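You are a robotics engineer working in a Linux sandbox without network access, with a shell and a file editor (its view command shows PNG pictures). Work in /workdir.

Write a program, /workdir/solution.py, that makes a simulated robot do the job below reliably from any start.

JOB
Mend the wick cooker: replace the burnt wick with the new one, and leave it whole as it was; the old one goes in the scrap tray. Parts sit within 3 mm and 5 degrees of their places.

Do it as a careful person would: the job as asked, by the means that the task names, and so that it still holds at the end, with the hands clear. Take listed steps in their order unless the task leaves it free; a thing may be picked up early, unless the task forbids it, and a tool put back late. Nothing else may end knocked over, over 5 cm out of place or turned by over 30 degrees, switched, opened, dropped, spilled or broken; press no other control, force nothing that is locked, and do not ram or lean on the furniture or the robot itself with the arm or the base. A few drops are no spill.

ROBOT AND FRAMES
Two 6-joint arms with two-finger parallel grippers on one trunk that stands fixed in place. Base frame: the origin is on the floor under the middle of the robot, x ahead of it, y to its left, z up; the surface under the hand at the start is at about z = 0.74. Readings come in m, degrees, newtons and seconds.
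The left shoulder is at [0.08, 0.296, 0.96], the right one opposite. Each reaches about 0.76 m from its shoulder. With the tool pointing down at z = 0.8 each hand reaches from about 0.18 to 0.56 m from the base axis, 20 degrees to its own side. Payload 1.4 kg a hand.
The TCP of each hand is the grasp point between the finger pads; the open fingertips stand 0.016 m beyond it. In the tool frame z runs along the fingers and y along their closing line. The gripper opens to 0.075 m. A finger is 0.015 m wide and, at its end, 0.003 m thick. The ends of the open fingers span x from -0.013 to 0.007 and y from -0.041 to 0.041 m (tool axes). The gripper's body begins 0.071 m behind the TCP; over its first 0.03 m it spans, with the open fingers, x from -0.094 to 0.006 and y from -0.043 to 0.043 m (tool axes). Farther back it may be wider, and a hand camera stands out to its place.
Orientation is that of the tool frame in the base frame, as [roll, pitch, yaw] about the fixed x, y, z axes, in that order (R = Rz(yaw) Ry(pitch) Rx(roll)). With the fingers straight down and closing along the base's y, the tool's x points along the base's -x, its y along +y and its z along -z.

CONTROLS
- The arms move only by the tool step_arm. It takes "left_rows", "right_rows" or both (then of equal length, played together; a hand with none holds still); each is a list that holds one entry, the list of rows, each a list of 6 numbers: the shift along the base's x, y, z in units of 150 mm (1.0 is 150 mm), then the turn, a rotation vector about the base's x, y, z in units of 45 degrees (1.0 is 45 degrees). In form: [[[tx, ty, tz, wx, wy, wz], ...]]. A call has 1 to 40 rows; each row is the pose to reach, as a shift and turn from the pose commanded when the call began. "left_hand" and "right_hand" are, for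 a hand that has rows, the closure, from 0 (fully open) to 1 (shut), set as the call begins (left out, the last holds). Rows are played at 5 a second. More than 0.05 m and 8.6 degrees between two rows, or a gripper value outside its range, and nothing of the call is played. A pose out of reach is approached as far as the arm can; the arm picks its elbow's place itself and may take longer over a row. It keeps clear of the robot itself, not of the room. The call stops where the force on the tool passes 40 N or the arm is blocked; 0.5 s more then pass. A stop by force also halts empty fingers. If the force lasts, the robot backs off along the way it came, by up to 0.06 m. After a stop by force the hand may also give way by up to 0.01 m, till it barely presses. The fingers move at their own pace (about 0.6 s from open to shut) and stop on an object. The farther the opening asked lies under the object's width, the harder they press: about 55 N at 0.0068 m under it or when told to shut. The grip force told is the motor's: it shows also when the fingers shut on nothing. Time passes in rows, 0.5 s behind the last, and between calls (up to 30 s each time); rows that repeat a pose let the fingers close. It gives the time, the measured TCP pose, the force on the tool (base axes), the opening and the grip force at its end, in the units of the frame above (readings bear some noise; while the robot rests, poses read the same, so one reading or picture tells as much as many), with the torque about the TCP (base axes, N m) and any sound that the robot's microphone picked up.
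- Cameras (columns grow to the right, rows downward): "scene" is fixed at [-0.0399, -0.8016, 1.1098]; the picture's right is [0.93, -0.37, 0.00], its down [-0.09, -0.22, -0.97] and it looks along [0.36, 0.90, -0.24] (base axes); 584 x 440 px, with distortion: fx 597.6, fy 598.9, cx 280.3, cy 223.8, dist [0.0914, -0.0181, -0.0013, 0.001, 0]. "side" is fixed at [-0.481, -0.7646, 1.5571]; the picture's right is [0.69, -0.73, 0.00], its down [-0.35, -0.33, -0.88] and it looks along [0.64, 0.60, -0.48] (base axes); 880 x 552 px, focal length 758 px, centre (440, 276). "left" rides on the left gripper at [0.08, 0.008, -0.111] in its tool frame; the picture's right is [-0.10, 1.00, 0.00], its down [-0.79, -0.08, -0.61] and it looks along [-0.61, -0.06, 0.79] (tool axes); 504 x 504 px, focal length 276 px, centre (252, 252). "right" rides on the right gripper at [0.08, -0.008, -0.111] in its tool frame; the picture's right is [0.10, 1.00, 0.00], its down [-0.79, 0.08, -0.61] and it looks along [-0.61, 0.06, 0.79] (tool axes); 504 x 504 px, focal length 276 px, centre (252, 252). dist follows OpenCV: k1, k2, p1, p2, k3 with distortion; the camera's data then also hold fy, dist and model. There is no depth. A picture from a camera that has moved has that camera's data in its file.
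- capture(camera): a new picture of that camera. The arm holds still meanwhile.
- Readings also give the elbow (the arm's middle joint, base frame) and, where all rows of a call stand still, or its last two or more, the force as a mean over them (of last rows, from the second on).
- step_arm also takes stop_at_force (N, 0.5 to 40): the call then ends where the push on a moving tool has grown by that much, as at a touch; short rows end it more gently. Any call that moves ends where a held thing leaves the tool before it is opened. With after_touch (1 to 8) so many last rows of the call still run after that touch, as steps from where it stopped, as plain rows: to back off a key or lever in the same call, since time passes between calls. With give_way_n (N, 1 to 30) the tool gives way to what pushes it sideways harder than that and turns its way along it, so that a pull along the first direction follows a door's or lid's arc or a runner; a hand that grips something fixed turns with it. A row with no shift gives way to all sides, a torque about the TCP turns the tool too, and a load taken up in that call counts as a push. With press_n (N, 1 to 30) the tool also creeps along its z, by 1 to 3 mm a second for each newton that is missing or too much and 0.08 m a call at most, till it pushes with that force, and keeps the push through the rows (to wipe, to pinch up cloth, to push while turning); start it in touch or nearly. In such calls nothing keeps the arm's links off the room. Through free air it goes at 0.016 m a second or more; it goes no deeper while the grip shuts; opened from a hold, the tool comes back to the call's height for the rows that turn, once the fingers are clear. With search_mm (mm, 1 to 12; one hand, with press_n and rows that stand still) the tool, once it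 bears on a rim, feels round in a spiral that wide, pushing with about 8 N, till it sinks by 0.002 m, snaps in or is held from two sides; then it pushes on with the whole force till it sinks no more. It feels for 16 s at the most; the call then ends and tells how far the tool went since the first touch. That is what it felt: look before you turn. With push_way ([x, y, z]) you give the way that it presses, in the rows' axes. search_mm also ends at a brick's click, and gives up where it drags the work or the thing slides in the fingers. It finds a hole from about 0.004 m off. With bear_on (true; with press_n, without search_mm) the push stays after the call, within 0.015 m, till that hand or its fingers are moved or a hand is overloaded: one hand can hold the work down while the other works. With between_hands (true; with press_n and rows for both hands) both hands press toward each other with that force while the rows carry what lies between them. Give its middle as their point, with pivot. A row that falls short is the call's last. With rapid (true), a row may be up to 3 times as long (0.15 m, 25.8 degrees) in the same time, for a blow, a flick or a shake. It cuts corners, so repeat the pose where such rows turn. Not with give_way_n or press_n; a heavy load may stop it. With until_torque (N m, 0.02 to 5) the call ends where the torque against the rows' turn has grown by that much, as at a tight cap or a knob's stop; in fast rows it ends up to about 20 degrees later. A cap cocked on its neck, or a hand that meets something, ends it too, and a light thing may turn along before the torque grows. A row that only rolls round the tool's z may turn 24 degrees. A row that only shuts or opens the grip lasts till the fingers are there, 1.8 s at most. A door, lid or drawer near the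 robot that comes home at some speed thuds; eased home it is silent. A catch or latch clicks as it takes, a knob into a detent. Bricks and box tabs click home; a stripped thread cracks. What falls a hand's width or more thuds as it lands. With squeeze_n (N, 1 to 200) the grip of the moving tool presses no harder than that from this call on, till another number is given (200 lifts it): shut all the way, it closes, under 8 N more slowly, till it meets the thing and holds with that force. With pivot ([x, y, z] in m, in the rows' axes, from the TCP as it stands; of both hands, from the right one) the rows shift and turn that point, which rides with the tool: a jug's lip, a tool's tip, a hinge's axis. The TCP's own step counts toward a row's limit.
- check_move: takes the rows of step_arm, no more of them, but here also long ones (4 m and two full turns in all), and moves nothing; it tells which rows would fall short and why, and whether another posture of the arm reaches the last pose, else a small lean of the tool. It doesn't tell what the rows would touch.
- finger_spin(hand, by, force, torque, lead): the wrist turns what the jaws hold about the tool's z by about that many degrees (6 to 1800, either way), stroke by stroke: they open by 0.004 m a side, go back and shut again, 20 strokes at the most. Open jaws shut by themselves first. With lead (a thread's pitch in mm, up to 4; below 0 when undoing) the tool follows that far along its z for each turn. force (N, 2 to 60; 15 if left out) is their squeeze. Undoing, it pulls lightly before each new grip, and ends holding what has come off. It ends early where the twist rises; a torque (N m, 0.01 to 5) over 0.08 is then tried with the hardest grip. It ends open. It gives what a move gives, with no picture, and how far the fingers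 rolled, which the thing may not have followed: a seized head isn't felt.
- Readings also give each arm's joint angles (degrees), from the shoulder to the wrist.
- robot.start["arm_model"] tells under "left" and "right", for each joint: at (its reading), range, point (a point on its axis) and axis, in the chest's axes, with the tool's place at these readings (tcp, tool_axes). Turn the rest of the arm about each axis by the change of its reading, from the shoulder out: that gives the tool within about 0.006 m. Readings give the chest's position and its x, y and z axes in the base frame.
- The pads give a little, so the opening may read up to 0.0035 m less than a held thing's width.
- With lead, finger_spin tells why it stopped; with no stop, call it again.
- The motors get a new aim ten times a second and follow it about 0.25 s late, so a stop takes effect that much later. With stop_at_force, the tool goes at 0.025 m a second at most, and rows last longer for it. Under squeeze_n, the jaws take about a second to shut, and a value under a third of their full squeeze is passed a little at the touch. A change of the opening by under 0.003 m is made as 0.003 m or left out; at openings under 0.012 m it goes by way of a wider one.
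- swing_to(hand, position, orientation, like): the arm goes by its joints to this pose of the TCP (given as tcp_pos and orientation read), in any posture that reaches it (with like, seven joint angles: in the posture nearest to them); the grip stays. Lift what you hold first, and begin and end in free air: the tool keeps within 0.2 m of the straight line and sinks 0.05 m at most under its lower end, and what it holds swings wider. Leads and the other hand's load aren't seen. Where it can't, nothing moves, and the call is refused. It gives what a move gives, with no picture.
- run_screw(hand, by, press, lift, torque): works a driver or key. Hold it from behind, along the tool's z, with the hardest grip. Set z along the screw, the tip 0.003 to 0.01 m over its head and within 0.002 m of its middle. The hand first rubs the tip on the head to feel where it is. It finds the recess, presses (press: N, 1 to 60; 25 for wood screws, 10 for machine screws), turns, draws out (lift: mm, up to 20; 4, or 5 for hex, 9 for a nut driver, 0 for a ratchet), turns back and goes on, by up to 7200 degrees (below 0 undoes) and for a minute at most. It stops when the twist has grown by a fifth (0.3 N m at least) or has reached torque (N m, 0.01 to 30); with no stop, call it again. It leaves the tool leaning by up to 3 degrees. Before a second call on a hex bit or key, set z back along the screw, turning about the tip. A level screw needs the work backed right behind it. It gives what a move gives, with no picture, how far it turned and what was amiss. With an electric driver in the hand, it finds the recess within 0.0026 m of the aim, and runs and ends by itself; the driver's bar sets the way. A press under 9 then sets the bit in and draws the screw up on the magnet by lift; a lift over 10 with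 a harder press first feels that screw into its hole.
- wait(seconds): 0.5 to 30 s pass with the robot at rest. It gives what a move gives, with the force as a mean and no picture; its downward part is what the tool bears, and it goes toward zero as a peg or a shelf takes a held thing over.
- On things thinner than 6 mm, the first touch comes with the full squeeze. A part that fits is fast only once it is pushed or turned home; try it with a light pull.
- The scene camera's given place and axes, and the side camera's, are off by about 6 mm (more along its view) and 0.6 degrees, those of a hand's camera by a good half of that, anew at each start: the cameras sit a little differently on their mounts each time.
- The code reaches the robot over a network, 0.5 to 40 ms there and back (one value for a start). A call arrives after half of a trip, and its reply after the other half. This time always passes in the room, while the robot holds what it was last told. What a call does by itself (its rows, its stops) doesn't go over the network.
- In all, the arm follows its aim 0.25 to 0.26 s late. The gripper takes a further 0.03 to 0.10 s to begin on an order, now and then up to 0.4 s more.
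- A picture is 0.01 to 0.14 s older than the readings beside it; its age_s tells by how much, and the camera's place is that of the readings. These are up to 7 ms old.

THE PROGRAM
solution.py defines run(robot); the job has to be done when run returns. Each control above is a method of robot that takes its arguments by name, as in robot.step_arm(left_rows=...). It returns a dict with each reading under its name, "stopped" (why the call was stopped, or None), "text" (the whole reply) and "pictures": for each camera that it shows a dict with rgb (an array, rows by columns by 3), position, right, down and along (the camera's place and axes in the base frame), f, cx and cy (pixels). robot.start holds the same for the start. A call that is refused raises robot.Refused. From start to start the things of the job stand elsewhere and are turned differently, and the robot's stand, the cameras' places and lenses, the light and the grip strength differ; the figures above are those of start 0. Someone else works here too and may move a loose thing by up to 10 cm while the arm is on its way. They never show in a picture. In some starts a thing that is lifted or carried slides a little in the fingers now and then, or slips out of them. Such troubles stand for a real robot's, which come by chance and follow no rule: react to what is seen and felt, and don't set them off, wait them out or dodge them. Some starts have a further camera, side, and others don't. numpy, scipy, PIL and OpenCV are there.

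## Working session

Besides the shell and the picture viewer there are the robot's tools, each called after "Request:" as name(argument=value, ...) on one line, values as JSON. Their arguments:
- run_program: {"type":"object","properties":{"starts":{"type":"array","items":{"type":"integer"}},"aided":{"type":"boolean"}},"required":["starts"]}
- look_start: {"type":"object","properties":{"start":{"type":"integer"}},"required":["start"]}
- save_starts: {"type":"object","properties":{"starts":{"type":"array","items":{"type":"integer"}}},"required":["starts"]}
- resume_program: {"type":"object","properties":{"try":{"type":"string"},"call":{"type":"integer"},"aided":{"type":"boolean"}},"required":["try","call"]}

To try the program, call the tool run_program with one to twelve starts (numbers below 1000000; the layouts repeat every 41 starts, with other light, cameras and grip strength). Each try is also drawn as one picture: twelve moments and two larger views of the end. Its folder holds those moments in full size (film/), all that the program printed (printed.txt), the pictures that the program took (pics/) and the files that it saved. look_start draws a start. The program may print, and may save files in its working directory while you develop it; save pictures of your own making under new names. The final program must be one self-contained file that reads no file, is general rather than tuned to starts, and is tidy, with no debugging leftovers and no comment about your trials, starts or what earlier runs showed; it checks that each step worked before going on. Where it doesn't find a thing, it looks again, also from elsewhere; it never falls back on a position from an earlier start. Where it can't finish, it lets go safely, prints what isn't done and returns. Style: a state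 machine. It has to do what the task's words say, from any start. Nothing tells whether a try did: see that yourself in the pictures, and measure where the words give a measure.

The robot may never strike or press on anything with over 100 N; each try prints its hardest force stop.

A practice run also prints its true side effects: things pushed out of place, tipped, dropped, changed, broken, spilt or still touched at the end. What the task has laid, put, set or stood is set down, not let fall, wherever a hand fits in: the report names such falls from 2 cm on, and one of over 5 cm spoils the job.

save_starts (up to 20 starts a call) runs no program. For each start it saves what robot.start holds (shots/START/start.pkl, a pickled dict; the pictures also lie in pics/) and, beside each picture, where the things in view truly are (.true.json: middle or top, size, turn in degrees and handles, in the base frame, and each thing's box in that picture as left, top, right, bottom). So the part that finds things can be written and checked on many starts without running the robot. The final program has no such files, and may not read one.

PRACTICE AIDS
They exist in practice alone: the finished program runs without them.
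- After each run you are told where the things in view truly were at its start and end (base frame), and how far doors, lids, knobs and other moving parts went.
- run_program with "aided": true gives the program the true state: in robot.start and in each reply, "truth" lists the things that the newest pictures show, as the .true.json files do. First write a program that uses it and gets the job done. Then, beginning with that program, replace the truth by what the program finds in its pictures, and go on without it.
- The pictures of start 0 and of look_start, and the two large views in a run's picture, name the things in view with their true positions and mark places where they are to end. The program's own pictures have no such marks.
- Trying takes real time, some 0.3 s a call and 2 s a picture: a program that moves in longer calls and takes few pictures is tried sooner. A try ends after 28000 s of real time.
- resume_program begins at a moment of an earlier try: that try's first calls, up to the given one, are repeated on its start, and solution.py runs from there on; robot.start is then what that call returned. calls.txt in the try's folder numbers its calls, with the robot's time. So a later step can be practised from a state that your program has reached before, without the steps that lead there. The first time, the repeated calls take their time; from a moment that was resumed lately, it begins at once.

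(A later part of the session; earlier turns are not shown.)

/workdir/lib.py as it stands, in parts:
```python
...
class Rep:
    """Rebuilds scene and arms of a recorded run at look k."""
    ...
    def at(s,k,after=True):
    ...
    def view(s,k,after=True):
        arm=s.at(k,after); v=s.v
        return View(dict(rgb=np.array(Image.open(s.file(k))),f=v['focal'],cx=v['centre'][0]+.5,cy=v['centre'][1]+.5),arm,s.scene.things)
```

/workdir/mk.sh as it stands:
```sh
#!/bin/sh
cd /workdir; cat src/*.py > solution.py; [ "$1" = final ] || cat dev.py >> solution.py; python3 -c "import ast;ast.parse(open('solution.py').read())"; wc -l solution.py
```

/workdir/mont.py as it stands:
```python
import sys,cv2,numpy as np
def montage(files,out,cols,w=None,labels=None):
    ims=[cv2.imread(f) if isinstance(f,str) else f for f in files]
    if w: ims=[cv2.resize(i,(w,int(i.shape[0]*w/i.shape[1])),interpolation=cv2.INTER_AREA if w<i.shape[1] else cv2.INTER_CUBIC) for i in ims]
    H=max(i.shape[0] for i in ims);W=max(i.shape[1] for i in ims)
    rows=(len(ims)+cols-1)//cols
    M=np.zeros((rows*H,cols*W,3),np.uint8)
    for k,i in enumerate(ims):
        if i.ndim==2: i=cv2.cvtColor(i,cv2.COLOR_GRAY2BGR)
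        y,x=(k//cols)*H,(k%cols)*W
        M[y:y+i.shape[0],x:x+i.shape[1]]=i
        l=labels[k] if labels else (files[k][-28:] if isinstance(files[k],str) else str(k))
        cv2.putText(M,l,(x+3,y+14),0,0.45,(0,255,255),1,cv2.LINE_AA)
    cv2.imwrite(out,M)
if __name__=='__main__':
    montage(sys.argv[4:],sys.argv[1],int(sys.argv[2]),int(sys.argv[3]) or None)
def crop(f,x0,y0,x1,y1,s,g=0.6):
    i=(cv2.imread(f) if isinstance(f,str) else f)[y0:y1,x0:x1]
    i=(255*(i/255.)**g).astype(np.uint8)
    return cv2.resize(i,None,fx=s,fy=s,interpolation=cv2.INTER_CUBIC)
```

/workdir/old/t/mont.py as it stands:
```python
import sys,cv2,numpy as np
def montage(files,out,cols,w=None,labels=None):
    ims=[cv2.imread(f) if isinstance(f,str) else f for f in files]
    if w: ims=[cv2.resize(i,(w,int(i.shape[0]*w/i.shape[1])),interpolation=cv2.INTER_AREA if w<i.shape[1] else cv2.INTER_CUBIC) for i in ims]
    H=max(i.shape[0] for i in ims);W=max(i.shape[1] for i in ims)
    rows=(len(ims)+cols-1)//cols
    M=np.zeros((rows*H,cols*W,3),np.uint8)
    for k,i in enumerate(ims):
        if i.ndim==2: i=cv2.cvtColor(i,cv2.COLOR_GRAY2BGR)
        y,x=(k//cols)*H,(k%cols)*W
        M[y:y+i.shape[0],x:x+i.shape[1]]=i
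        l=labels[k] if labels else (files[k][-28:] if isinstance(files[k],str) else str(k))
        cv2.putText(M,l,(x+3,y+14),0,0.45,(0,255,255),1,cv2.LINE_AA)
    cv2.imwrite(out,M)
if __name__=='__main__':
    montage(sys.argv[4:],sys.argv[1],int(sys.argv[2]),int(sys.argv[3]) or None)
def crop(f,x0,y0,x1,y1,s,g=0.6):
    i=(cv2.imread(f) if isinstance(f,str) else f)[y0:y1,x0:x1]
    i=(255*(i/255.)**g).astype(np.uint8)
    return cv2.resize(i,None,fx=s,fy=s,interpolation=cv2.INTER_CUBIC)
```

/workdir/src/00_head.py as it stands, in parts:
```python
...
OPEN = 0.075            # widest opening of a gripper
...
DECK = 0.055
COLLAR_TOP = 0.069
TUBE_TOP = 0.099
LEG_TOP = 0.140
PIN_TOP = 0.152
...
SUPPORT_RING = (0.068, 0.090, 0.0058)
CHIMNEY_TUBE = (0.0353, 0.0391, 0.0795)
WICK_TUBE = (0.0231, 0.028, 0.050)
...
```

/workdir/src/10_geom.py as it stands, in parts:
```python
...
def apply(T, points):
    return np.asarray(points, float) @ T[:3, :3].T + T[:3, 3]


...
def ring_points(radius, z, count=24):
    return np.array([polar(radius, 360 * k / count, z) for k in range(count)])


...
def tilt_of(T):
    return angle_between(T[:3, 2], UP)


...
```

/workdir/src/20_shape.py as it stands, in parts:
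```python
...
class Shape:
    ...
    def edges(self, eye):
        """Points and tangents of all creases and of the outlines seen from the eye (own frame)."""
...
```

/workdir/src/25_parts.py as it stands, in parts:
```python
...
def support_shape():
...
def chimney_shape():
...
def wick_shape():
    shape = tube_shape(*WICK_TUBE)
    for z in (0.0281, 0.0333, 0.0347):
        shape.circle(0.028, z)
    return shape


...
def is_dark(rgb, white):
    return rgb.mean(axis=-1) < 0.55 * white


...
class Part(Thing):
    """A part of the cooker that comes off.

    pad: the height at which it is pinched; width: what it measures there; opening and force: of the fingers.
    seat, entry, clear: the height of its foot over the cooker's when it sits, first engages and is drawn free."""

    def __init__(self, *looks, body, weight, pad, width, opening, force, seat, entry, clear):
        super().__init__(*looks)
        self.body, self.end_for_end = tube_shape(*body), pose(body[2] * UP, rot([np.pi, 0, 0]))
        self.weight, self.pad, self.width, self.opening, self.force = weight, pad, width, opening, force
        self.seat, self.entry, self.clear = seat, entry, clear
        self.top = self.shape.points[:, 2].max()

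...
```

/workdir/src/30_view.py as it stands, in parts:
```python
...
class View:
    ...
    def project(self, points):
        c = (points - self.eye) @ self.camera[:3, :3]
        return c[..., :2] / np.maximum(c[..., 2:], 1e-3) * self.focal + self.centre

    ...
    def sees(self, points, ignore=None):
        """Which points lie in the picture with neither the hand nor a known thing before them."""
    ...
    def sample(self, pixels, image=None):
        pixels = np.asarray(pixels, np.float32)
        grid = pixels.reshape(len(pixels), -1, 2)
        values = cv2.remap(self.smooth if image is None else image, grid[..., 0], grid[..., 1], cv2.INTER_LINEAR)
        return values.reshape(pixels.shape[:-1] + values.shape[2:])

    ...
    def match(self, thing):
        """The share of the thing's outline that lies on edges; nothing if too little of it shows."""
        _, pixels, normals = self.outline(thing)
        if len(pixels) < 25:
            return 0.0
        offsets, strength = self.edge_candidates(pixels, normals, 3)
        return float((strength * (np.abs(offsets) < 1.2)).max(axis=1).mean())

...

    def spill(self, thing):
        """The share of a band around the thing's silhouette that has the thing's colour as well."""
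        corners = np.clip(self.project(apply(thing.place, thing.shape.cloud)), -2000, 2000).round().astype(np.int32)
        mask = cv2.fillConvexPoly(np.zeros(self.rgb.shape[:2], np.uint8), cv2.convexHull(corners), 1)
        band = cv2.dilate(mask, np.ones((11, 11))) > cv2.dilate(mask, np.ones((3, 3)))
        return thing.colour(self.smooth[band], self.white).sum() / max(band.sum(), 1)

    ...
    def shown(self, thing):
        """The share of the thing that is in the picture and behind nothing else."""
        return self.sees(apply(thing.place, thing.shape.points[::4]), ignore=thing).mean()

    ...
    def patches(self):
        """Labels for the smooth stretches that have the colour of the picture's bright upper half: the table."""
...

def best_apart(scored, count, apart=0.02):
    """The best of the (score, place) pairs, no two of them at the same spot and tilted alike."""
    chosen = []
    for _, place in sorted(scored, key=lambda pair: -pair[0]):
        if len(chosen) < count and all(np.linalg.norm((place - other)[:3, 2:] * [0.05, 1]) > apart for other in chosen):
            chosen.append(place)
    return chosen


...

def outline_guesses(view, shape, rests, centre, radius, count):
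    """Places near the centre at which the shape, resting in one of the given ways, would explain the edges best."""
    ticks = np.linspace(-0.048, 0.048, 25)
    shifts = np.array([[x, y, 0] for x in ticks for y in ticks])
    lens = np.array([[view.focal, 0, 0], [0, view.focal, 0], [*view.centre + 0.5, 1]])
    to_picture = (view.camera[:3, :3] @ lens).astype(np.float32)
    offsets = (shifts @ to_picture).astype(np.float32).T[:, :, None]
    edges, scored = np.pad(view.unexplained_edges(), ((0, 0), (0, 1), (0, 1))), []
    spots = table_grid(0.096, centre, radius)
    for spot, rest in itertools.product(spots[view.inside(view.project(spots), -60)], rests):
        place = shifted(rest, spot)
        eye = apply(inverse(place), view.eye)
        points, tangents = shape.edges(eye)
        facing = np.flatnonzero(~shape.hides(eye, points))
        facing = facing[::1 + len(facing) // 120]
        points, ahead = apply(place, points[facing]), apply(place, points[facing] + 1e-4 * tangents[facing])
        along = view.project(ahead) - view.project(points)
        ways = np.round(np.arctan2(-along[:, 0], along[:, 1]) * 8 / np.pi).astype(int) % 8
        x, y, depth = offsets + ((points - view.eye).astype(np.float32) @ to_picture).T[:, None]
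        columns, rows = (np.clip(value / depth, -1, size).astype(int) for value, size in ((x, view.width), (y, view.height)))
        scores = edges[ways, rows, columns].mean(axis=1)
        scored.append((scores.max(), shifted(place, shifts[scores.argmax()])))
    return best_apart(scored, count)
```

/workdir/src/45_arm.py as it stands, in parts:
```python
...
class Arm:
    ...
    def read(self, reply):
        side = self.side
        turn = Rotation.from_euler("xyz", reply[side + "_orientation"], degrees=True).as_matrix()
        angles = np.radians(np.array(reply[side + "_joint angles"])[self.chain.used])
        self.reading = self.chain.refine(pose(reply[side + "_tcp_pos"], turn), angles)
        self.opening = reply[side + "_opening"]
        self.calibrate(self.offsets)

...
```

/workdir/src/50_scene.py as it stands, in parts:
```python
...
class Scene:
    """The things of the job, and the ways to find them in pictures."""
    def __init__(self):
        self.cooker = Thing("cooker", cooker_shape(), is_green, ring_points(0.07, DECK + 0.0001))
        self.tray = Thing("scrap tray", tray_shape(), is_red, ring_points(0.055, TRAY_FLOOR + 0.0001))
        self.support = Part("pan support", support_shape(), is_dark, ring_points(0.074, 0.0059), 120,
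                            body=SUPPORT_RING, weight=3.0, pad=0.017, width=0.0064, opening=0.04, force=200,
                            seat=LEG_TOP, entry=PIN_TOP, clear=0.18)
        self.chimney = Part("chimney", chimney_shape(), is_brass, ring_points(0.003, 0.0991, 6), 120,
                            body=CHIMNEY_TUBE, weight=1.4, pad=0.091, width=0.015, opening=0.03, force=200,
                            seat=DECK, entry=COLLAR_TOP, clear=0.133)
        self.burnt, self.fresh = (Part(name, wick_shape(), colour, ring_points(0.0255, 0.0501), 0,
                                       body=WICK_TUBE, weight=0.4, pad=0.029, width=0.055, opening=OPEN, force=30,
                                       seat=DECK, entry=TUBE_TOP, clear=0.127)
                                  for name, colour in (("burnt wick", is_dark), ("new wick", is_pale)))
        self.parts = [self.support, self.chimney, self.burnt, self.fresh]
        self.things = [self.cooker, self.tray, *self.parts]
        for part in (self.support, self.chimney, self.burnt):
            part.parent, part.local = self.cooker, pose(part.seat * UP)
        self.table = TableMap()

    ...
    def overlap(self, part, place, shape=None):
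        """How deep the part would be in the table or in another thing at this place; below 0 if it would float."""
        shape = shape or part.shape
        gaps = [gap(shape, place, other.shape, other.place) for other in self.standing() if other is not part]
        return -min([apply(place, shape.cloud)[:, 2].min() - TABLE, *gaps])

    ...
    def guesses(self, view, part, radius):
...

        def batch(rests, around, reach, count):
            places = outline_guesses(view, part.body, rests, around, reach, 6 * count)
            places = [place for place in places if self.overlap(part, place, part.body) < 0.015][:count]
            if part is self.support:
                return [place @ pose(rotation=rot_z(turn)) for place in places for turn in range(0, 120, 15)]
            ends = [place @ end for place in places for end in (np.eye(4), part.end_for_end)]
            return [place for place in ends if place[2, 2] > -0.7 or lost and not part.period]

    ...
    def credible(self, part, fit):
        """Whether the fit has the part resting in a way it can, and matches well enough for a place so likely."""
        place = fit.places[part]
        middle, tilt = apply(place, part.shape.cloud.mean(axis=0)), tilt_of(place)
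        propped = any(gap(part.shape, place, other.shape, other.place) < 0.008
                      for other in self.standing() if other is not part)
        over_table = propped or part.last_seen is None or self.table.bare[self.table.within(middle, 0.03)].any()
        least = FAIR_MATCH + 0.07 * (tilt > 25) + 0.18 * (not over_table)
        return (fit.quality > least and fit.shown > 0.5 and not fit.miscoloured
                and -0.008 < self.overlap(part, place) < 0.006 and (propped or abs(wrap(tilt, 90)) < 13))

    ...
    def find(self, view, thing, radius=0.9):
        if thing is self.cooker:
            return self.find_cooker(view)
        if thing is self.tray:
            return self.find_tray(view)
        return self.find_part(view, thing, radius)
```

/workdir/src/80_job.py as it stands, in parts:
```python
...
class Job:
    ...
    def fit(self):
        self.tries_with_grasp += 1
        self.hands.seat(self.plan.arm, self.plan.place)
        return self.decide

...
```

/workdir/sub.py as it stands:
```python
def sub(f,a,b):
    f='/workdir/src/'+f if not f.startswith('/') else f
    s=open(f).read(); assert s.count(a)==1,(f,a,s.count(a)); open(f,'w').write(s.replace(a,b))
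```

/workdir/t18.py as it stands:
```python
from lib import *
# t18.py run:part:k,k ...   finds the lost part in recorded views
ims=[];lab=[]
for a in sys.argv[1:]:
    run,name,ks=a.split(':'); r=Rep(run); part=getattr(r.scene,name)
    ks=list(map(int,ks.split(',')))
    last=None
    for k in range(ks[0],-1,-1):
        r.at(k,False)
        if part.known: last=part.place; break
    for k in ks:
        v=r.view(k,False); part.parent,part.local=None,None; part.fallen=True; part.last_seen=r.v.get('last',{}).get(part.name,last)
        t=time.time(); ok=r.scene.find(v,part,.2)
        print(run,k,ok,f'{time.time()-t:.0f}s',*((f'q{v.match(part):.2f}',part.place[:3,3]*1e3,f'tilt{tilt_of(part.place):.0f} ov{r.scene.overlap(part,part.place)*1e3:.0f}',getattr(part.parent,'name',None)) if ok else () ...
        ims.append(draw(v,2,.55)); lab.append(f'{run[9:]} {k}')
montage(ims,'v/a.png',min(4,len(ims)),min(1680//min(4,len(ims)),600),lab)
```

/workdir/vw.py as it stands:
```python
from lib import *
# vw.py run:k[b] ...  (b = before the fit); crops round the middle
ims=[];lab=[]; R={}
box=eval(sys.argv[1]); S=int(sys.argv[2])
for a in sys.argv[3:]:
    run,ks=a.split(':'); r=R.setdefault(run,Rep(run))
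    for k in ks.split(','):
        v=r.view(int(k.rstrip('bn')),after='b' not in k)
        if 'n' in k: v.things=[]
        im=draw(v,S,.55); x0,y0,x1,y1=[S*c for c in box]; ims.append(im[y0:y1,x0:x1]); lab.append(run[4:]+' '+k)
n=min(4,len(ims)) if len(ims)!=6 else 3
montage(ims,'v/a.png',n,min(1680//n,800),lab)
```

View /workdir/v/a.png

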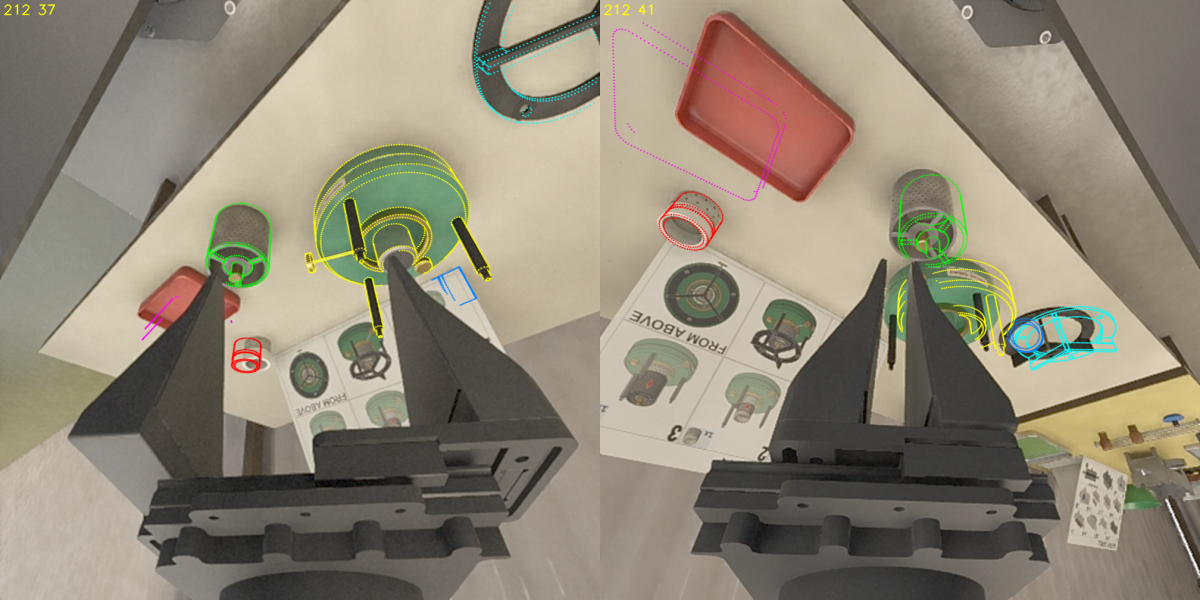

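```bash
cd /workdir && cat > /tmp/d.py <<'EOF'
import sys; sys.path.insert(0,'/workdir')
from lib import *
r=Rep('014_start215'); part=r.scene.support; sc=r.scene
r.at(13); last=part.place
oc=Scene.credible
def cr(s,p,f):
    ok=oc(s,p,f)
    if f.quality>.45: print('  ',ok,f'q{f.quality:.2f} shown{f.shown:.2f} mis{f.miscoloured} ov{s.overlap(p,f.places[p])*1e3:.0f} tilt{tilt_of(f.places[p]):.0f}',f.places[p][:3,3]*1e3)
    return ok
Scene.credible=cr
for k in map(int,sys.argv[1:]):
    v=r.view(k,False); part.parent,part.local=None,None; part.fallen=True; part.last_seen=r.v.get('last',{}).get(part.name,last)
    print(k,sc.find(v,part,.2),flush=True)
EOF
python3 /tmp/d.py 14 15 18 19 > /tmp/a.txt & python3 /tmp/d.py 20 21 22 27 > /tmp/b.txt; wait; cat /tmp/a.txt /tmp/b.txt
```

```text
   False q0.48 shown0.93 misTrue ov9 tilt45 [628.7  147.21 795.18]
   False q0.54 shown0.91 misTrue ov31 tilt46 [649.23 132.58 773.11]
   False q0.54 shown0.94 misTrue ov13 tilt46 [631.86 137.09 791.31]
   False q0.55 shown0.92 misTrue ov33 tilt46 [651.25 135.99 771.09]
   False q0.52 shown0.96 misTrue ov3 tilt46 [616.42 148.78 808.07]
   False q0.46 shown0.95 misTrue ov24 tilt45 [644.33 124.14 779.15]
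   False q0.49 shown0.93 misTrue ov13 tilt46 [632.46 144.29 790.85]
   False q0.56 shown1.00 misTrue ov11 tilt46 [634.29 223.45 793.14]
   False q0.56 shown1.00 misTrue ov15 tilt46 [637.56 224.4  789.74]
   False q0.57 shown1.00 misTrue ov72 tilt46 [694.47 229.69 732.18]
   False q0.56 shown1.00 misTrue ov112 tilt46 [732.27 228.48 692.76]
   False q0.54 shown1.00 misTrue ov47 tilt46 [670.39 229.88 756.78]
   False q0.55 shown1.00 misTrue ov67 tilt46 [687.86 197.89 737.29]
   False q0.55 shown0.94 misTrue ov30 tilt46 [649.45 149.98 774.  ]
   False q0.51 shown0.95 misTrue ov3 tilt46 [608.1  188.09 817.93]
   False q0.48 shown0.93 misTrue ov2 tilt46 [616.76 169.24 808.08]
   False q0.45 shown0.93 misTrue ov-0 tilt45 [621.08 167.03 804.14]
   False q0.50 shown0.94 misTrue ov3 tilt46 [603.3  186.28 822.83]
   False q0.48 shown0.95 misTrue ov3 tilt46 [606.48 167.04 818.89]
14 False
   False q0.55 shown0.96 misTrue ov8 tilt45 [625.49 119.92 795.7 ]
   False q0.57 shown0.94 misTrue ov57 tilt45 [671.2   94.17 747.43]
   False q0.53 shown0.95 misTrue ov6 tilt45 [623.98 125.18 797.57]
   False q0.56 shown0.94 misTrue ov16 tilt45 [633.94 118.62 786.85]
   False q0.51 shown0.90 misTrue ov3 tilt44 [622.38 112.42 799.55]
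   False q0.56 shown0.92 misTrue ov6 tilt45 [617.63 115.68 796.84]
   False q0.46 shown0.89 misTrue ov13 tilt45 [628.55 108.36 790.62]
   False q0.56 shown0.96 misTrue ov17 tilt45 [631.63  83.88 786.62]
   False q0.57 shown0.90 misTrue ov28 tilt45 [643.05  96.68 775.28]
   False q0.50 shown0.86 misTrue ov8 tilt44 [625.75 107.36 794.46]
   False q0.48 shown0.98 misTrue ov3 tilt45 [597.81 137.53 824.25]
   False q0.46 shown0.99 misTrue ov-11 tilt45 [555.36 170.27 868.25]
   False q0.47 shown0.94 misTrue ov-3 tilt45 [589.43 161.25 833.89]
   False q0.50 shown0.93 misTrue ov3 tilt45 [597.65 157.61 825.65]
   False q0.50 shown0.98 misTrue ov-1 tilt45 [523.44 193.32 902.19]
   False q0.51 shown1.00 misTrue ov15 tilt45 [637.44 212.48 788.49]
   False q0.53 shown1.00 misTrue ov9 tilt45 [632.37 221.55 794.67]
   False q0.53 shown1.00 misTrue ov7 tilt45 [631.51 227.81 795.96]
   False q0.52 shown0.97 misTrue ov-7 tilt45 [610.35 218.16 816.33]
   False q0.51 shown0.96 misTrue ov1 tilt45 [595.86 223.67 832.03]
   False q0.52 shown1.00 misTrue ov6 tilt45 [629.91 230.16 797.25]
   False q0.53 shown0.93 misTrue ov9 tilt45 [631.4  199.97 794.12]
   False q0.53 shown0.86 misTrue ov9 tilt45 [625.6  107.58 794.15]
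   False q0.49 shown0.89 misTrue ov13 tilt44 [630.52 108.71 790.08]
15 False
   False q0.81 shown0.02 misFalse ov22 tilt0 [484.38  82.88 740.  ]
   False q0.53 shown1.00 misTrue ov0 tilt44 [627.48 245.36 801.82]
   False q0.49 shown1.00 misTrue ov47 tilt44 [666.87 243.63 755.74]
18 False
   False q0.50 shown0.84 misTrue ov8 tilt38 [626.31 261.81 787.8 ]
   False q0.48 shown0.84 misTrue ov48 tilt39 [669.07 259.85 747.91]
   False q0.47 shown0.87 misFalse ov46 tilt41 [660.52 258.96 753.74]
   False q0.46 shown0.97 misTrue ov27 tilt38 [644.2  240.   768.64]
   False q0.52 shown0.88 misTrue ov32 tilt38 [649.64 257.45 763.75]
   False q0.46 shown0.71 misTrue ov3 tilt78 [601.23 116.29 865.96]
19 False
20 False
21 False
   False q0.54 shown1.00 misTrue ov91 tilt36 [716.66 -43.95 700.91]
   False q0.53 shown1.00 misTrue ov93 tilt36 [718.92 -44.56 699.29]
   False q0.51 shown0.98 misTrue ov81 tilt35 [697.86 -33.68 710.48]
   False q0.51 shown1.00 misTrue ov104 tilt35 [730.26 -47.18 687.6 ]
   False q0.47 shown0.86 misTrue ov21 tilt35 [617.34   5.36 770.46]
   False q0.48 shown0.91 misTrue ov89 tilt37 [705.25 -15.83 705.28]
   False q0.48 shown0.69 misTrue ov69 tilt37 [676.45  25.9  725.74]
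   False q0.57 shown0.58 misTrue ov-40 tilt25 [648.08  -8.72 882.69]
   False q0.58 shown0.59 misTrue ov-40 tilt25 [624.29  -3.8  891.93]
   False q0.59 shown0.58 misTrue ov-40 tilt25 [623.95  -2.61 892.68]
   False q0.55 shown0.60 misTrue ov-40 tilt25 [618.43  -2.11 895.35]
   False q0.54 shown0.99 misTrue ov78 tilt36 [698.45 -34.13 714.41]
   False q0.46 shown0.83 misTrue ov1 tilt36 [595.56  17.48 791.67]
22 False
   False q0.52 shown1.00 misTrue ov2 tilt45 [623.21 220.05 802.29]
   False q0.53 shown1.00 misTrue ov96 tilt45 [715.08 233.28 708.34]
   False q0.51 shown0.95 misTrue ov4 tilt45 [621.97 155.65 799.79]
   False q0.56 shown0.93 misTrue ov78 tilt45 [691.95  95.21 726.06]
   False q0.59 shown0.92 misTrue ov38 tilt45 [648.4  121.85 765.71]
   False q0.59 shown0.89 misTrue ov43 tilt45 [652.64 122.62 760.52]
   False q0.62 shown0.91 misTrue ov23 tilt45 [631.33 138.82 780.8 ]
   False q0.47 shown0.98 misTrue ov-9 tilt45 [558.18 185.2  863.63]
   False q0.45 shown0.98 misTrue ov-8 tilt45 [539.82 181.18 884.4 ]
   False q0.48 shown0.95 misTrue ov-17 tilt45 [549.6  185.92 873.05]
   False q0.48 shown0.99 misTrue ov0 tilt45 [521.65 202.29 905.09]
   False q0.47 shown0.98 misTrue ov-4 tilt45 [548.6  175.31 874.95]
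   False q0.46 shown0.98 misTrue ov-5 tilt45 [581.46 124.49 838.66]
   False q0.50 shown0.98 misTrue ov1 tilt45 [535.19 133.43 877.71]
   False q0.49 shown0.93 misTrue ov1 tilt45 [539.87 139.79 876.08]
   False q0.48 shown0.96 misTrue ov-3 tilt45 [603.42 222.04 823.2 ]
   False q0.52 shown0.96 misTrue ov-0 tilt45 [595.89 224.22 831.67]
   False q0.50 shown1.00 misTrue ov4 tilt46 [626.29 239.02 799.98]
   False q0.53 shown0.94 misTrue ov12 tilt45 [631.89 201.78 791.73]
   False q0.60 shown0.95 misTrue ov24 tilt45 [636.5   68.95 780.4 ]
   False q0.51 shown0.94 misTrue ov27 tilt46 [637.06  68.96 776.69]
   False q0.51 shown0.89 misTrue ov42 tilt46 [652.68  32.07 762.12]
   False q0.48 shown0.91 misTrue ov-6 tilt45 [608.59  75.52 809.93]
27 False
```

```bash
cd /workdir && cat t17.py | head -40; python3 vw.py "(60,0,444,340)" 2 014_start215:14b,15b,16b,17b,18b,19b,20b,21b
```

```text
from lib import *
import re,os
FLIP=pose([0,0,.05],rot([np.pi,0,0])); ims=[];lab=[]
for d in sorted(sum((glob.glob(f'runs/{p}*') for p in sys.argv[1:]),[])):
    run=os.path.basename(d); r=Rep(run); out=[]; look=None; seen=0
    for l in open(d+'/log.txt'):
        m=re.search(r'LOOK (\d+)',l)
        if m: look=int(m.group(1))
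        if 'fit new wick' in l and ' at[' in l and seen<2:
            seen+=1
            v=r.view(look,True); w=r.scene.fresh
            if not w.known: continue
            a=Fit(v,{w:FALLEN},NARROW); b=Fit(v,{w:FALLEN},NARROW,{w:w.local@FLIP})
            def br(z):
                m=apply(w.place,ring_points(.0281,z)); m=m[v.sees(m)]; return np.median(v.sample(v.project(m)).mean(-1)) if len(m) else np.nan
            out.append(f'd{np.linalg.norm(w.place[:3,3]-v.eye):.2f} up{a.score:.2f} fl{b.score:.2f} r{br(.043)/br(.007):.2f} {br(.043)/br(.014):.2f}')
            if seen==2:
                c=v.project(apply(w.place,[0,0,.025])); v.things=[]; M=np.array([[2,0,140-c[0]*2],[0,2,140-c[1]*2]]); ims.append(cv2.warpAffine(draw(v,1,.8),M,(280,280))); lab.append(run[9:])
    print(run,' | '.join(out))
montage(ims[:12],'v/a.png',6,280,lab[:12])
```

View /workdir/v/a.png

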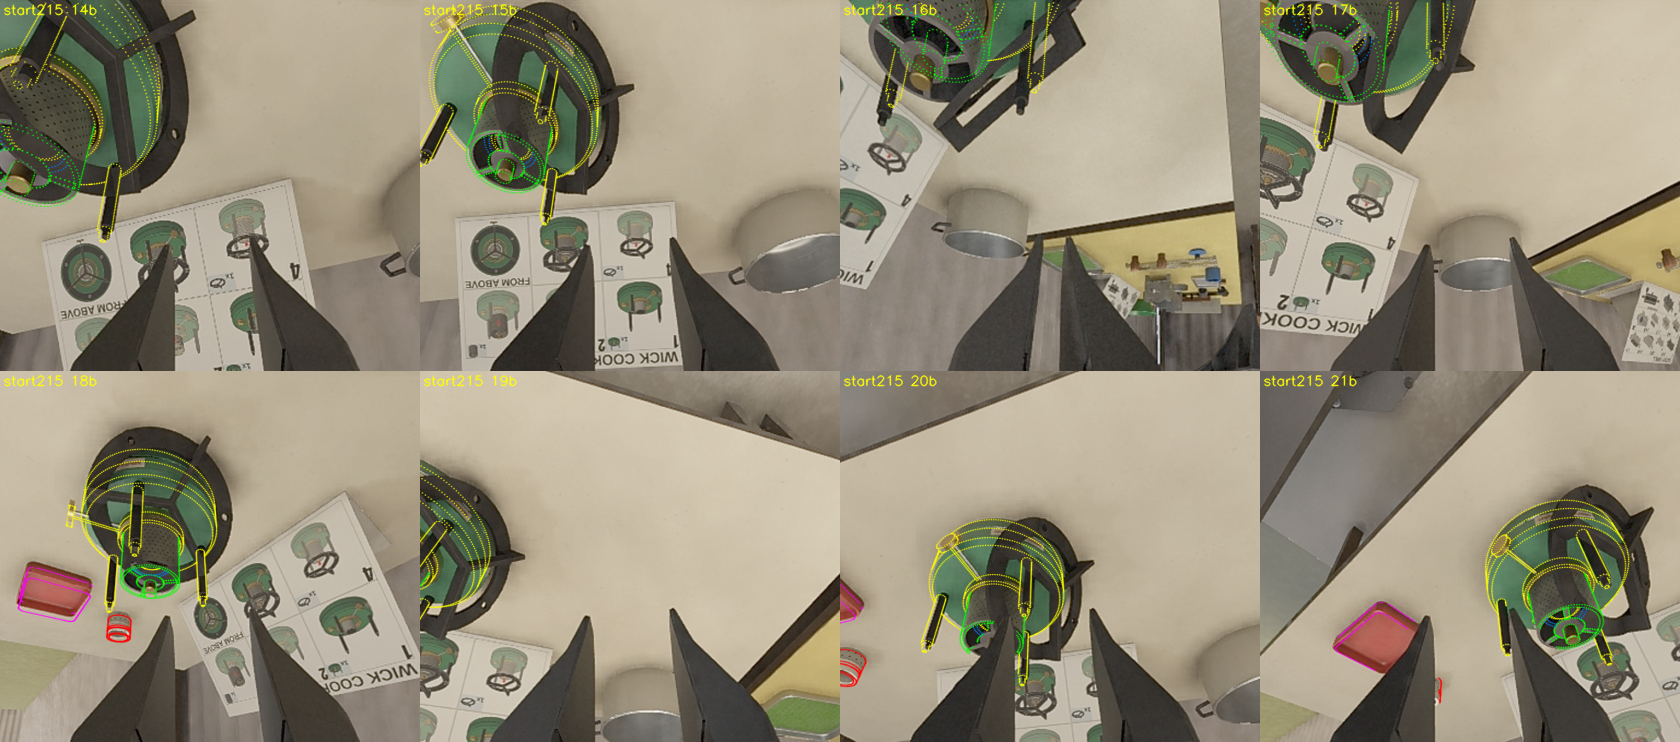

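```bash
cd /workdir && cat > /tmp/e5.py <<'EOF'
import sys; sys.path.insert(0,'/workdir')
from sub import sub
f='30_view.py'
sub(f,'''def best_apart(scored, count, apart=0.02):
    """The best of the (score, place) pairs, no two of them at the same spot and tilted alike."""
    chosen = []
    for _, place in sorted(scored, key=lambda pair: -pair[0]):
        if len(chosen) < count and all(np.linalg.norm((place - other)[:3, 2:] * [0.05, 1]) > apart for other in chosen):
            chosen.append(place)
    return chosen
''','''def best_apart(scored, count, apart=0.02, allowed=lambda place: True):
    """The best of the (score, place) pairs, no two of them at the same spot and tilted alike."""
    chosen = []
    for _, place in sorted(scored, key=lambda pair: -pair[0]):
        if len(chosen) == count:
            break
        if all(np.linalg.norm((place - other)[:3, 2:] * [0.05, 1]) > apart for other in chosen) and allowed(place):
            chosen.append(place)
    return chosen
''')
sub(f,'''def outline_guesses(view, shape, rests, centre, radius, count):
    """Places near the centre at which the shape, resting in one of the given ways, would explain the edges best."""''',
'''def outline_guesses(view, shape, rests, centre, radius):
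    """Places near the centre for the shape, resting in the given ways, each with how well it explains the edges."""''')
sub(f,'''    return best_apart(scored, count)

''','''    return scored

''')
sub(f,'''    def spill(self, thing):''','''    def solid(self, part, place):
        """Whether the picture is darker than the table, or at least not smooth, where the part's body would be."""
        points = apply(place, part.core)
        pixels = self.project(points[self.sees(points, ignore=part)]).round().astype(int)
        if len(pixels) < len(points) / 4:
            return False
        if part.dark:
            return is_dark(self.smooth[pixels[:, 1], pixels[:, 0]], self.white).mean() > 0.7
        return (self.patches[pixels[:, 1], pixels[:, 0]] > 0).mean() < 0.25

    def spill(self, thing):''')
f='25_parts.py'
sub(f,'''        self.weight, self.pad,''','''        self.core = np.vstack([ring_points((body[0] + body[1]) / 2, share * body[2]) for share in (0.2, 0.5, 0.8)])
        self.dark = body is SUPPORT_RING
        self.weight, self.pad,''')
f='50_scene.py'
sub(f,'''            places = outline_guesses(view, part.body, rests, around, reach, 6 * count)
            places = [place for place in places if self.overlap(part, place, part.body) < 0.015][:count]
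''','''            places = best_apart(outline_guesses(view, part.body, rests, around, reach), count, allowed=possible)
''')
sub(f,'''        def batch(rests, around, reach, count):''','''        def possible(place):
            return view.solid(part, place) and self.overlap(part, place, part.body) < 0.015

        def batch(rests, around, reach, count):''')
EOF
python3 /tmp/e5.py
(python3 t18.py 014_start215:support:14,15,16,17,18,19 > /tmp/a.txt; cp v/a.png v/b.png) & sleep 1; python3 t18.py 014_start215:support:20,21,22,25,26,27 014_start212:burnt:37,41  > /tmp/b.txt; wait; cat /tmp/a.txt /tmp/b.txt
```

```text
014_start215 14 True 15s q0.70 [456.88 202.15 816.95] tilt61 ov2 cooker
014_start215 15 True 16s q0.63 [456.77 201.4  817.04] tilt61 ov2 cooker
014_start215 16 False 1s
014_start215 17 False 1s
014_start215 18 True 20s q0.68 [456.96 203.37 818.87] tilt61 ov-0 cooker
014_start215 19 True 19s q0.62 [457.8  201.9  816.41] tilt61 ov2 cooker
014_start215 20 True 17s q0.59 [457.37 202.77 817.17] tilt61 ov2 cooker
014_start215 21 True 18s q0.59 [457.07 202.17 816.57] tilt61 ov2 cooker
014_start215 22 False 14s
014_start215 25 False 1s
014_start215 26 False 17s
014_start215 27 True 16s q0.63 [456.44 201.43 816.61] tilt61 ov2 cooker
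014_start212 37 True 8s q0.56 [663.65 169.13 766.67] tilt87 ov1 None
014_start212 41 True 2s q0.58 [438.68 278.84 770.2 ] tilt62 ov-5 None
```

```bash
cd /workdir && cat > /tmp/d.py <<'EOF'
import sys; sys.path.insert(0,'/workdir')
from lib import *
import os
out=collections.defaultdict(list)
for d in sorted(glob.glob('runs/01[34]*'))[int(sys.argv[1])::2]:
    if '212' in d or '215' in d: continue
    r=Rep(os.path.basename(d)); n=len(r.rec['views'])
    for k in range(5,n,3):
        if 'after' not in r.rec['views'][k]: continue
        v=r.view(k)
        for p in r.scene.parts:
            if p.known and p.parent is None and v.shown(p)>.7 and v.match(p)>.5:
                pts=apply(p.place,p.core); px=v.project(pts[v.sees(pts,ignore=p)]).round().astype(int)
                out[p.name].append((np.percentile(v.smooth[px[:,1],px[:,0]].mean(-1),70)/v.white,(v.patches[px[:,1],px[:,0]]>0).mean()))
for k,a in out.items(): a=np.array(a); print(k,len(a),np.percentile(a[:,0],[0,50,95,100]),np.percentile(a[:,1],[50,95,100]))
EOF
python3 /tmp/d.py 0 > /tmp/a.txt & python3 /tmp/d.py 1 > /tmp/b.txt; wait; cat /tmp/a.txt /tmp/b.txt; python3 - <<'EOF'
import sys; sys.path.insert(0,'/workdir')
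from lib import *
for run in ['014_start216','014_start228','014_start232','014_start238','013_start166']:
    r=Rep(run); n=len(r.rec['views']); o=[]
    for k in range(20,n):
        if 'after' not in r.rec['views'][k]: continue
        r.at(k); p=r.scene.burnt
        if p.parent is r.scene.tray:
            v=r.view(k)
            if v.shown(p)>.7 and v.match(p)>.5:
                pts=apply(p.place,p.core); px=v.project(pts[v.sees(pts,ignore=p)]).round().astype(int)
                o.append(np.percentile(v.smooth[px[:,1],px[:,0]].mean(-1),70)/v.white)
    print(run,np.round(o,2))
EOF
```

```text
new wick 30 [0.56 0.77 0.89 0.92] [0.   0.41 0.43]
chimney 9 [0.41 0.44 0.48 0.48] [0. 0. 0.]
pan support 12 [0.18 0.2  0.22 0.22] [0. 0. 0.]
new wick 28 [0.54 0.83 0.95 1.02] [0.   0.32 0.42]
chimney 10 [0.41 0.44 0.49 0.49] [0. 0. 0.]
pan support 10 [0.17 0.19 0.2  0.2 ] [0. 0. 0.]
burnt wick 2 [0.21 0.23 0.25 0.25] [0.05 0.09 0.1 ]
014_start216 [0.18 0.15]
014_start228 [0.1  0.21 0.13]
014_start232 [0.14 0.24 0.27 0.25 0.26 0.25 0.2  0.2  0.23 0.23 0.26 0.18 0.13]
014_start238 [0.15 0.14]
013_start166 [0.11 0.13]
```

```bash
cd /workdir && cat > /tmp/e6.py <<'EOF'
import sys; sys.path.insert(0,'/workdir')
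from sub import sub
f='30_view.py'
s=open('src/'+f).read(); a=s.index('    def solid(self'); b=s.index('    def spill(self')
s=s[:a]+'''    def right_shade(self, part, place):
        """Whether the picture is as dark or as light as the part where its body would be."""
        points = apply(place, part.core)
        points = points[self.sees(points, ignore=part)]
        if len(points) < len(part.core) / 4:
            return False
        shade = np.percentile(self.sample(self.project(points)).mean(axis=-1), 70) / self.white
        return part.shades[0] < shade < part.shades[1]

'''+s[b:]
open('src/'+f,'w').write(s)
f='25_parts.py'
sub(f,'''        self.dark = body is SUPPORT_RING
''','''        self.shades = shades
''')
sub(f,'''body, weight, pad,''','''body, shades, weight, pad,''')
sub(f,'''    pad: the height at which''','''    body: its round body; shades: between which shares of the table's brightness that shows.
    pad: the height at which''')
f='50_scene.py'
sub(f,'view.solid(part, place)','view.right_shade(part, place)')
sub(f,'''        return (fit.quality > least and fit.shown > 0.5 and not fit.miscoloured
''','''        return (fit.quality > least and fit.shown > 0.5 and not fit.miscoloured and fit.view.right_shade(part, place)
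''')
s=open('src/'+f).read(); a=s.index('        self.support = Part('); b=s.index('        self.parts = [')
s=s[:a]+'''        self.support = Part("pan support", support_shape(), is_dark, ring_points(0.074, 0.0059), 120,
                            body=SUPPORT_RING, shades=(0, 0.5), weight=3.0, pad=0.017, width=0.0064,
                            opening=0.04, force=200, seat=LEG_TOP, entry=PIN_TOP, clear=0.18)
        self.chimney = Part("chimney", chimney_shape(), is_brass, ring_points(0.003, 0.0991, 6), 120,
                            body=CHIMNEY_TUBE, shades=(0.15, 0.72), weight=1.4, pad=0.091, width=0.015,
                            opening=0.03, force=200, seat=DECK, entry=COLLAR_TOP, clear=0.133)
        self.burnt, self.fresh = (Part(name, wick_shape(), colour, ring_points(0.0255, 0.0501), 0,
                                       body=WICK_TUBE, shades=shades, weight=0.4, pad=0.029, width=0.055,
                                       opening=OPEN, force=30, seat=DECK, entry=TUBE_TOP, clear=0.127)
                                  for name, colour, shades in (("burnt wick", is_dark, (0, 0.5)),
                                                               ("new wick", is_pale, (0.4, 2))))
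'''+s[b:]
open('src/'+f,'w').write(s)
EOF
python3 /tmp/e6.py
(python3 t18.py 014_start215:support:14,15,18  014_start212:burnt:37,41 > /tmp/a.txt; python3 t19.py $(ls runs | grep "^01[23]") >> /tmp/a.txt) & python3 t19.py $(ls runs | grep "^014") > /tmp/b.txt; wait; cat /tmp/a.txt /tmp/b.txt | sed -E 's/ +/ /g; s/R off.*//'
```

```text
014_start215 14 True 18s q0.70 [456.88 202.15 816.95] tilt61 ov2 cooker
014_start215 15 True 18s q0.63 [456.77 201.4 817.04] tilt61 ov2 cooker
014_start215 18 True 21s q0.68 [456.96 203.37 818.87] tilt61 ov-0 cooker
014_start212 37 False 8s
014_start212 41 False 1s
103 4:--s8n6 5:c7s3n0 6:c7s0n0 7:c7s8n6 8:c6s9n6 5s c[0 6]~8 s[7 2]~6 n[6 6]~7 
125 4:c2s8-- 5:c0s8n6 6:c6s0n6 7:c2s9n1 8:c0s9n8 4s c[-2 13]~8 s[-3 4]~8 n[-11 11]~10 
136 4:c6s8-- 5:c2s8-- 6:c7s0-- 7:c1s8-- 8:c1s4n5 4s c[-6 2]~9 s[ 6 -9]~10 n[ 13 -12]~13 
85 4:c4s9n7 5:c7s9n6 6:c7s0n0 7:c2s9n7 8:c7s8n2 4s c[-7 3]~9 s[-6 2]~7 n[-2 8]~10 
124 4:c2s9-- 5:c1s7n7 6:c7s0n7 7:c2s8n1 8:c1s7n5 4s c[1 4]~8 s[7 7]~8 n[ 2 13]~10 
132 4:--s9-- 5:--s2n7 6:c6s0n0 7:c1s9n7 8:c7s9n7 6s c[13 5]~10 s[17 2]~7 n[15 5]~9 
147 4:--s6n6 5:c7s4n7 6:c7s0n0 7:c1s8n6 8:c6s8n5 4s c[ 7 -4]~9 s[ 1 -2]~7 n[ 2 -8]~12 
162 4:c7--n7 5:c7s8n0 6:c2s0n0 7:c7s0n8 8:c7s3n8 5s c[ 9 -1]~8 s[-14 5]~11 n[0 1]~7 
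166 4:c3s8-- 5:c0s8n7 6:c7s0n7 7:c2s9n1 8:c0s9n7 3s c[ 0 12]~8 s[-2 4]~8 n[-10 10]~10 
177 4:c5s8-- 5:c2s8-- 6:c7s0-- 7:c8s8-- 8:c6s5n7 4s c[6 0]~10 s[ 2 -3]~8 n[ 4 -5]~11 
212 4:----n8 5:c7--n1 6:c7--n0 7:c4s8n3 8:c7s9n7 5s c[-1 2]~10 s[-5 3]~7 n[-5 2]~8 
215 4:c7s9n7 5:c7s9n7 6:c7s0n0 7:c3s9n8 8:c7s9n7 3s c[6 4]~9 s[13 2]~7 n[16 4]~11 
216 4:c2s8-- 5:c5s8n6 6:c6s0n7 7:c6s8n6 8:c6s9n6 4s c[-3 -4]~8 s[-5 -3]~8 n[-6 -5]~10 
217 4:c6---- 5:c7--n6 6:c6--n0 7:c7--n8 8:c5--n7 7s c[3 7]~10 n[11 10]~9 
221 4:c6s9n7 5:c7s7n6 6:c6s0n0 7:c2s8n5 8:c6s8n5 6s c[ 7 11]~8 s[13 7]~6 n[13 13]~7 
227 4:c7---- 5:c7--n8 6:c2--n8 7:c6s8n3 8:c7s9n6 4s c[ 5 -3]~8 s[ 2 -3]~7 n[ 5 -7]~10 
228 4:c7s8-- 5:c7s6n7 6:c7s0n0 7:c2s9n8 8:c8s9n0 3s c[ 4 -3]~10 s[-2 -2]~7 n[ 0 -4]~13 
231 4:c2s8-- 5:c6s7n6 6:c6s0n0 7:c1s9n7 8:c1s9n0 4s c[ 7 14]~8 s[-7 -3]~8 n[ 0 19]~11 
232 4:c6s8n7 5:c6s9n7 6:c7s0n0 7:c3s8n6 8:c6s8n6 4s c[ 5 -2]~9 s[-3 -2]~6 n[-1 -4]~7 
234 4:c4s8-- 5:c5s7n7 6:c7s0n2 7:c6s9n6 8:c7s8n6 4s c[-4 9]~9 s[0 6]~6 n[-2 10]~8 
235 4:c7s9n6 5:c8s9n7 6:c7s0n0 7:c1s8n7 8:c6s8n6 3s c[6 6]~9 s[3 6]~6 n[4 6]~7 
238 4:c3s8n6 5:c7s7n5 6:c6s0n0 7:c7s9n6 8:c2s8n6 10s c[ 0 -4]~9 s[-7 -8]~7 n[ -8 -11]~8 
```

```bash
cd /workdir && ./mk.sh && grep -n "_DROPS=" solution.py
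```

```text
2116 solution.py
2072:_DROPS=0; _CHANCE=0.4
```

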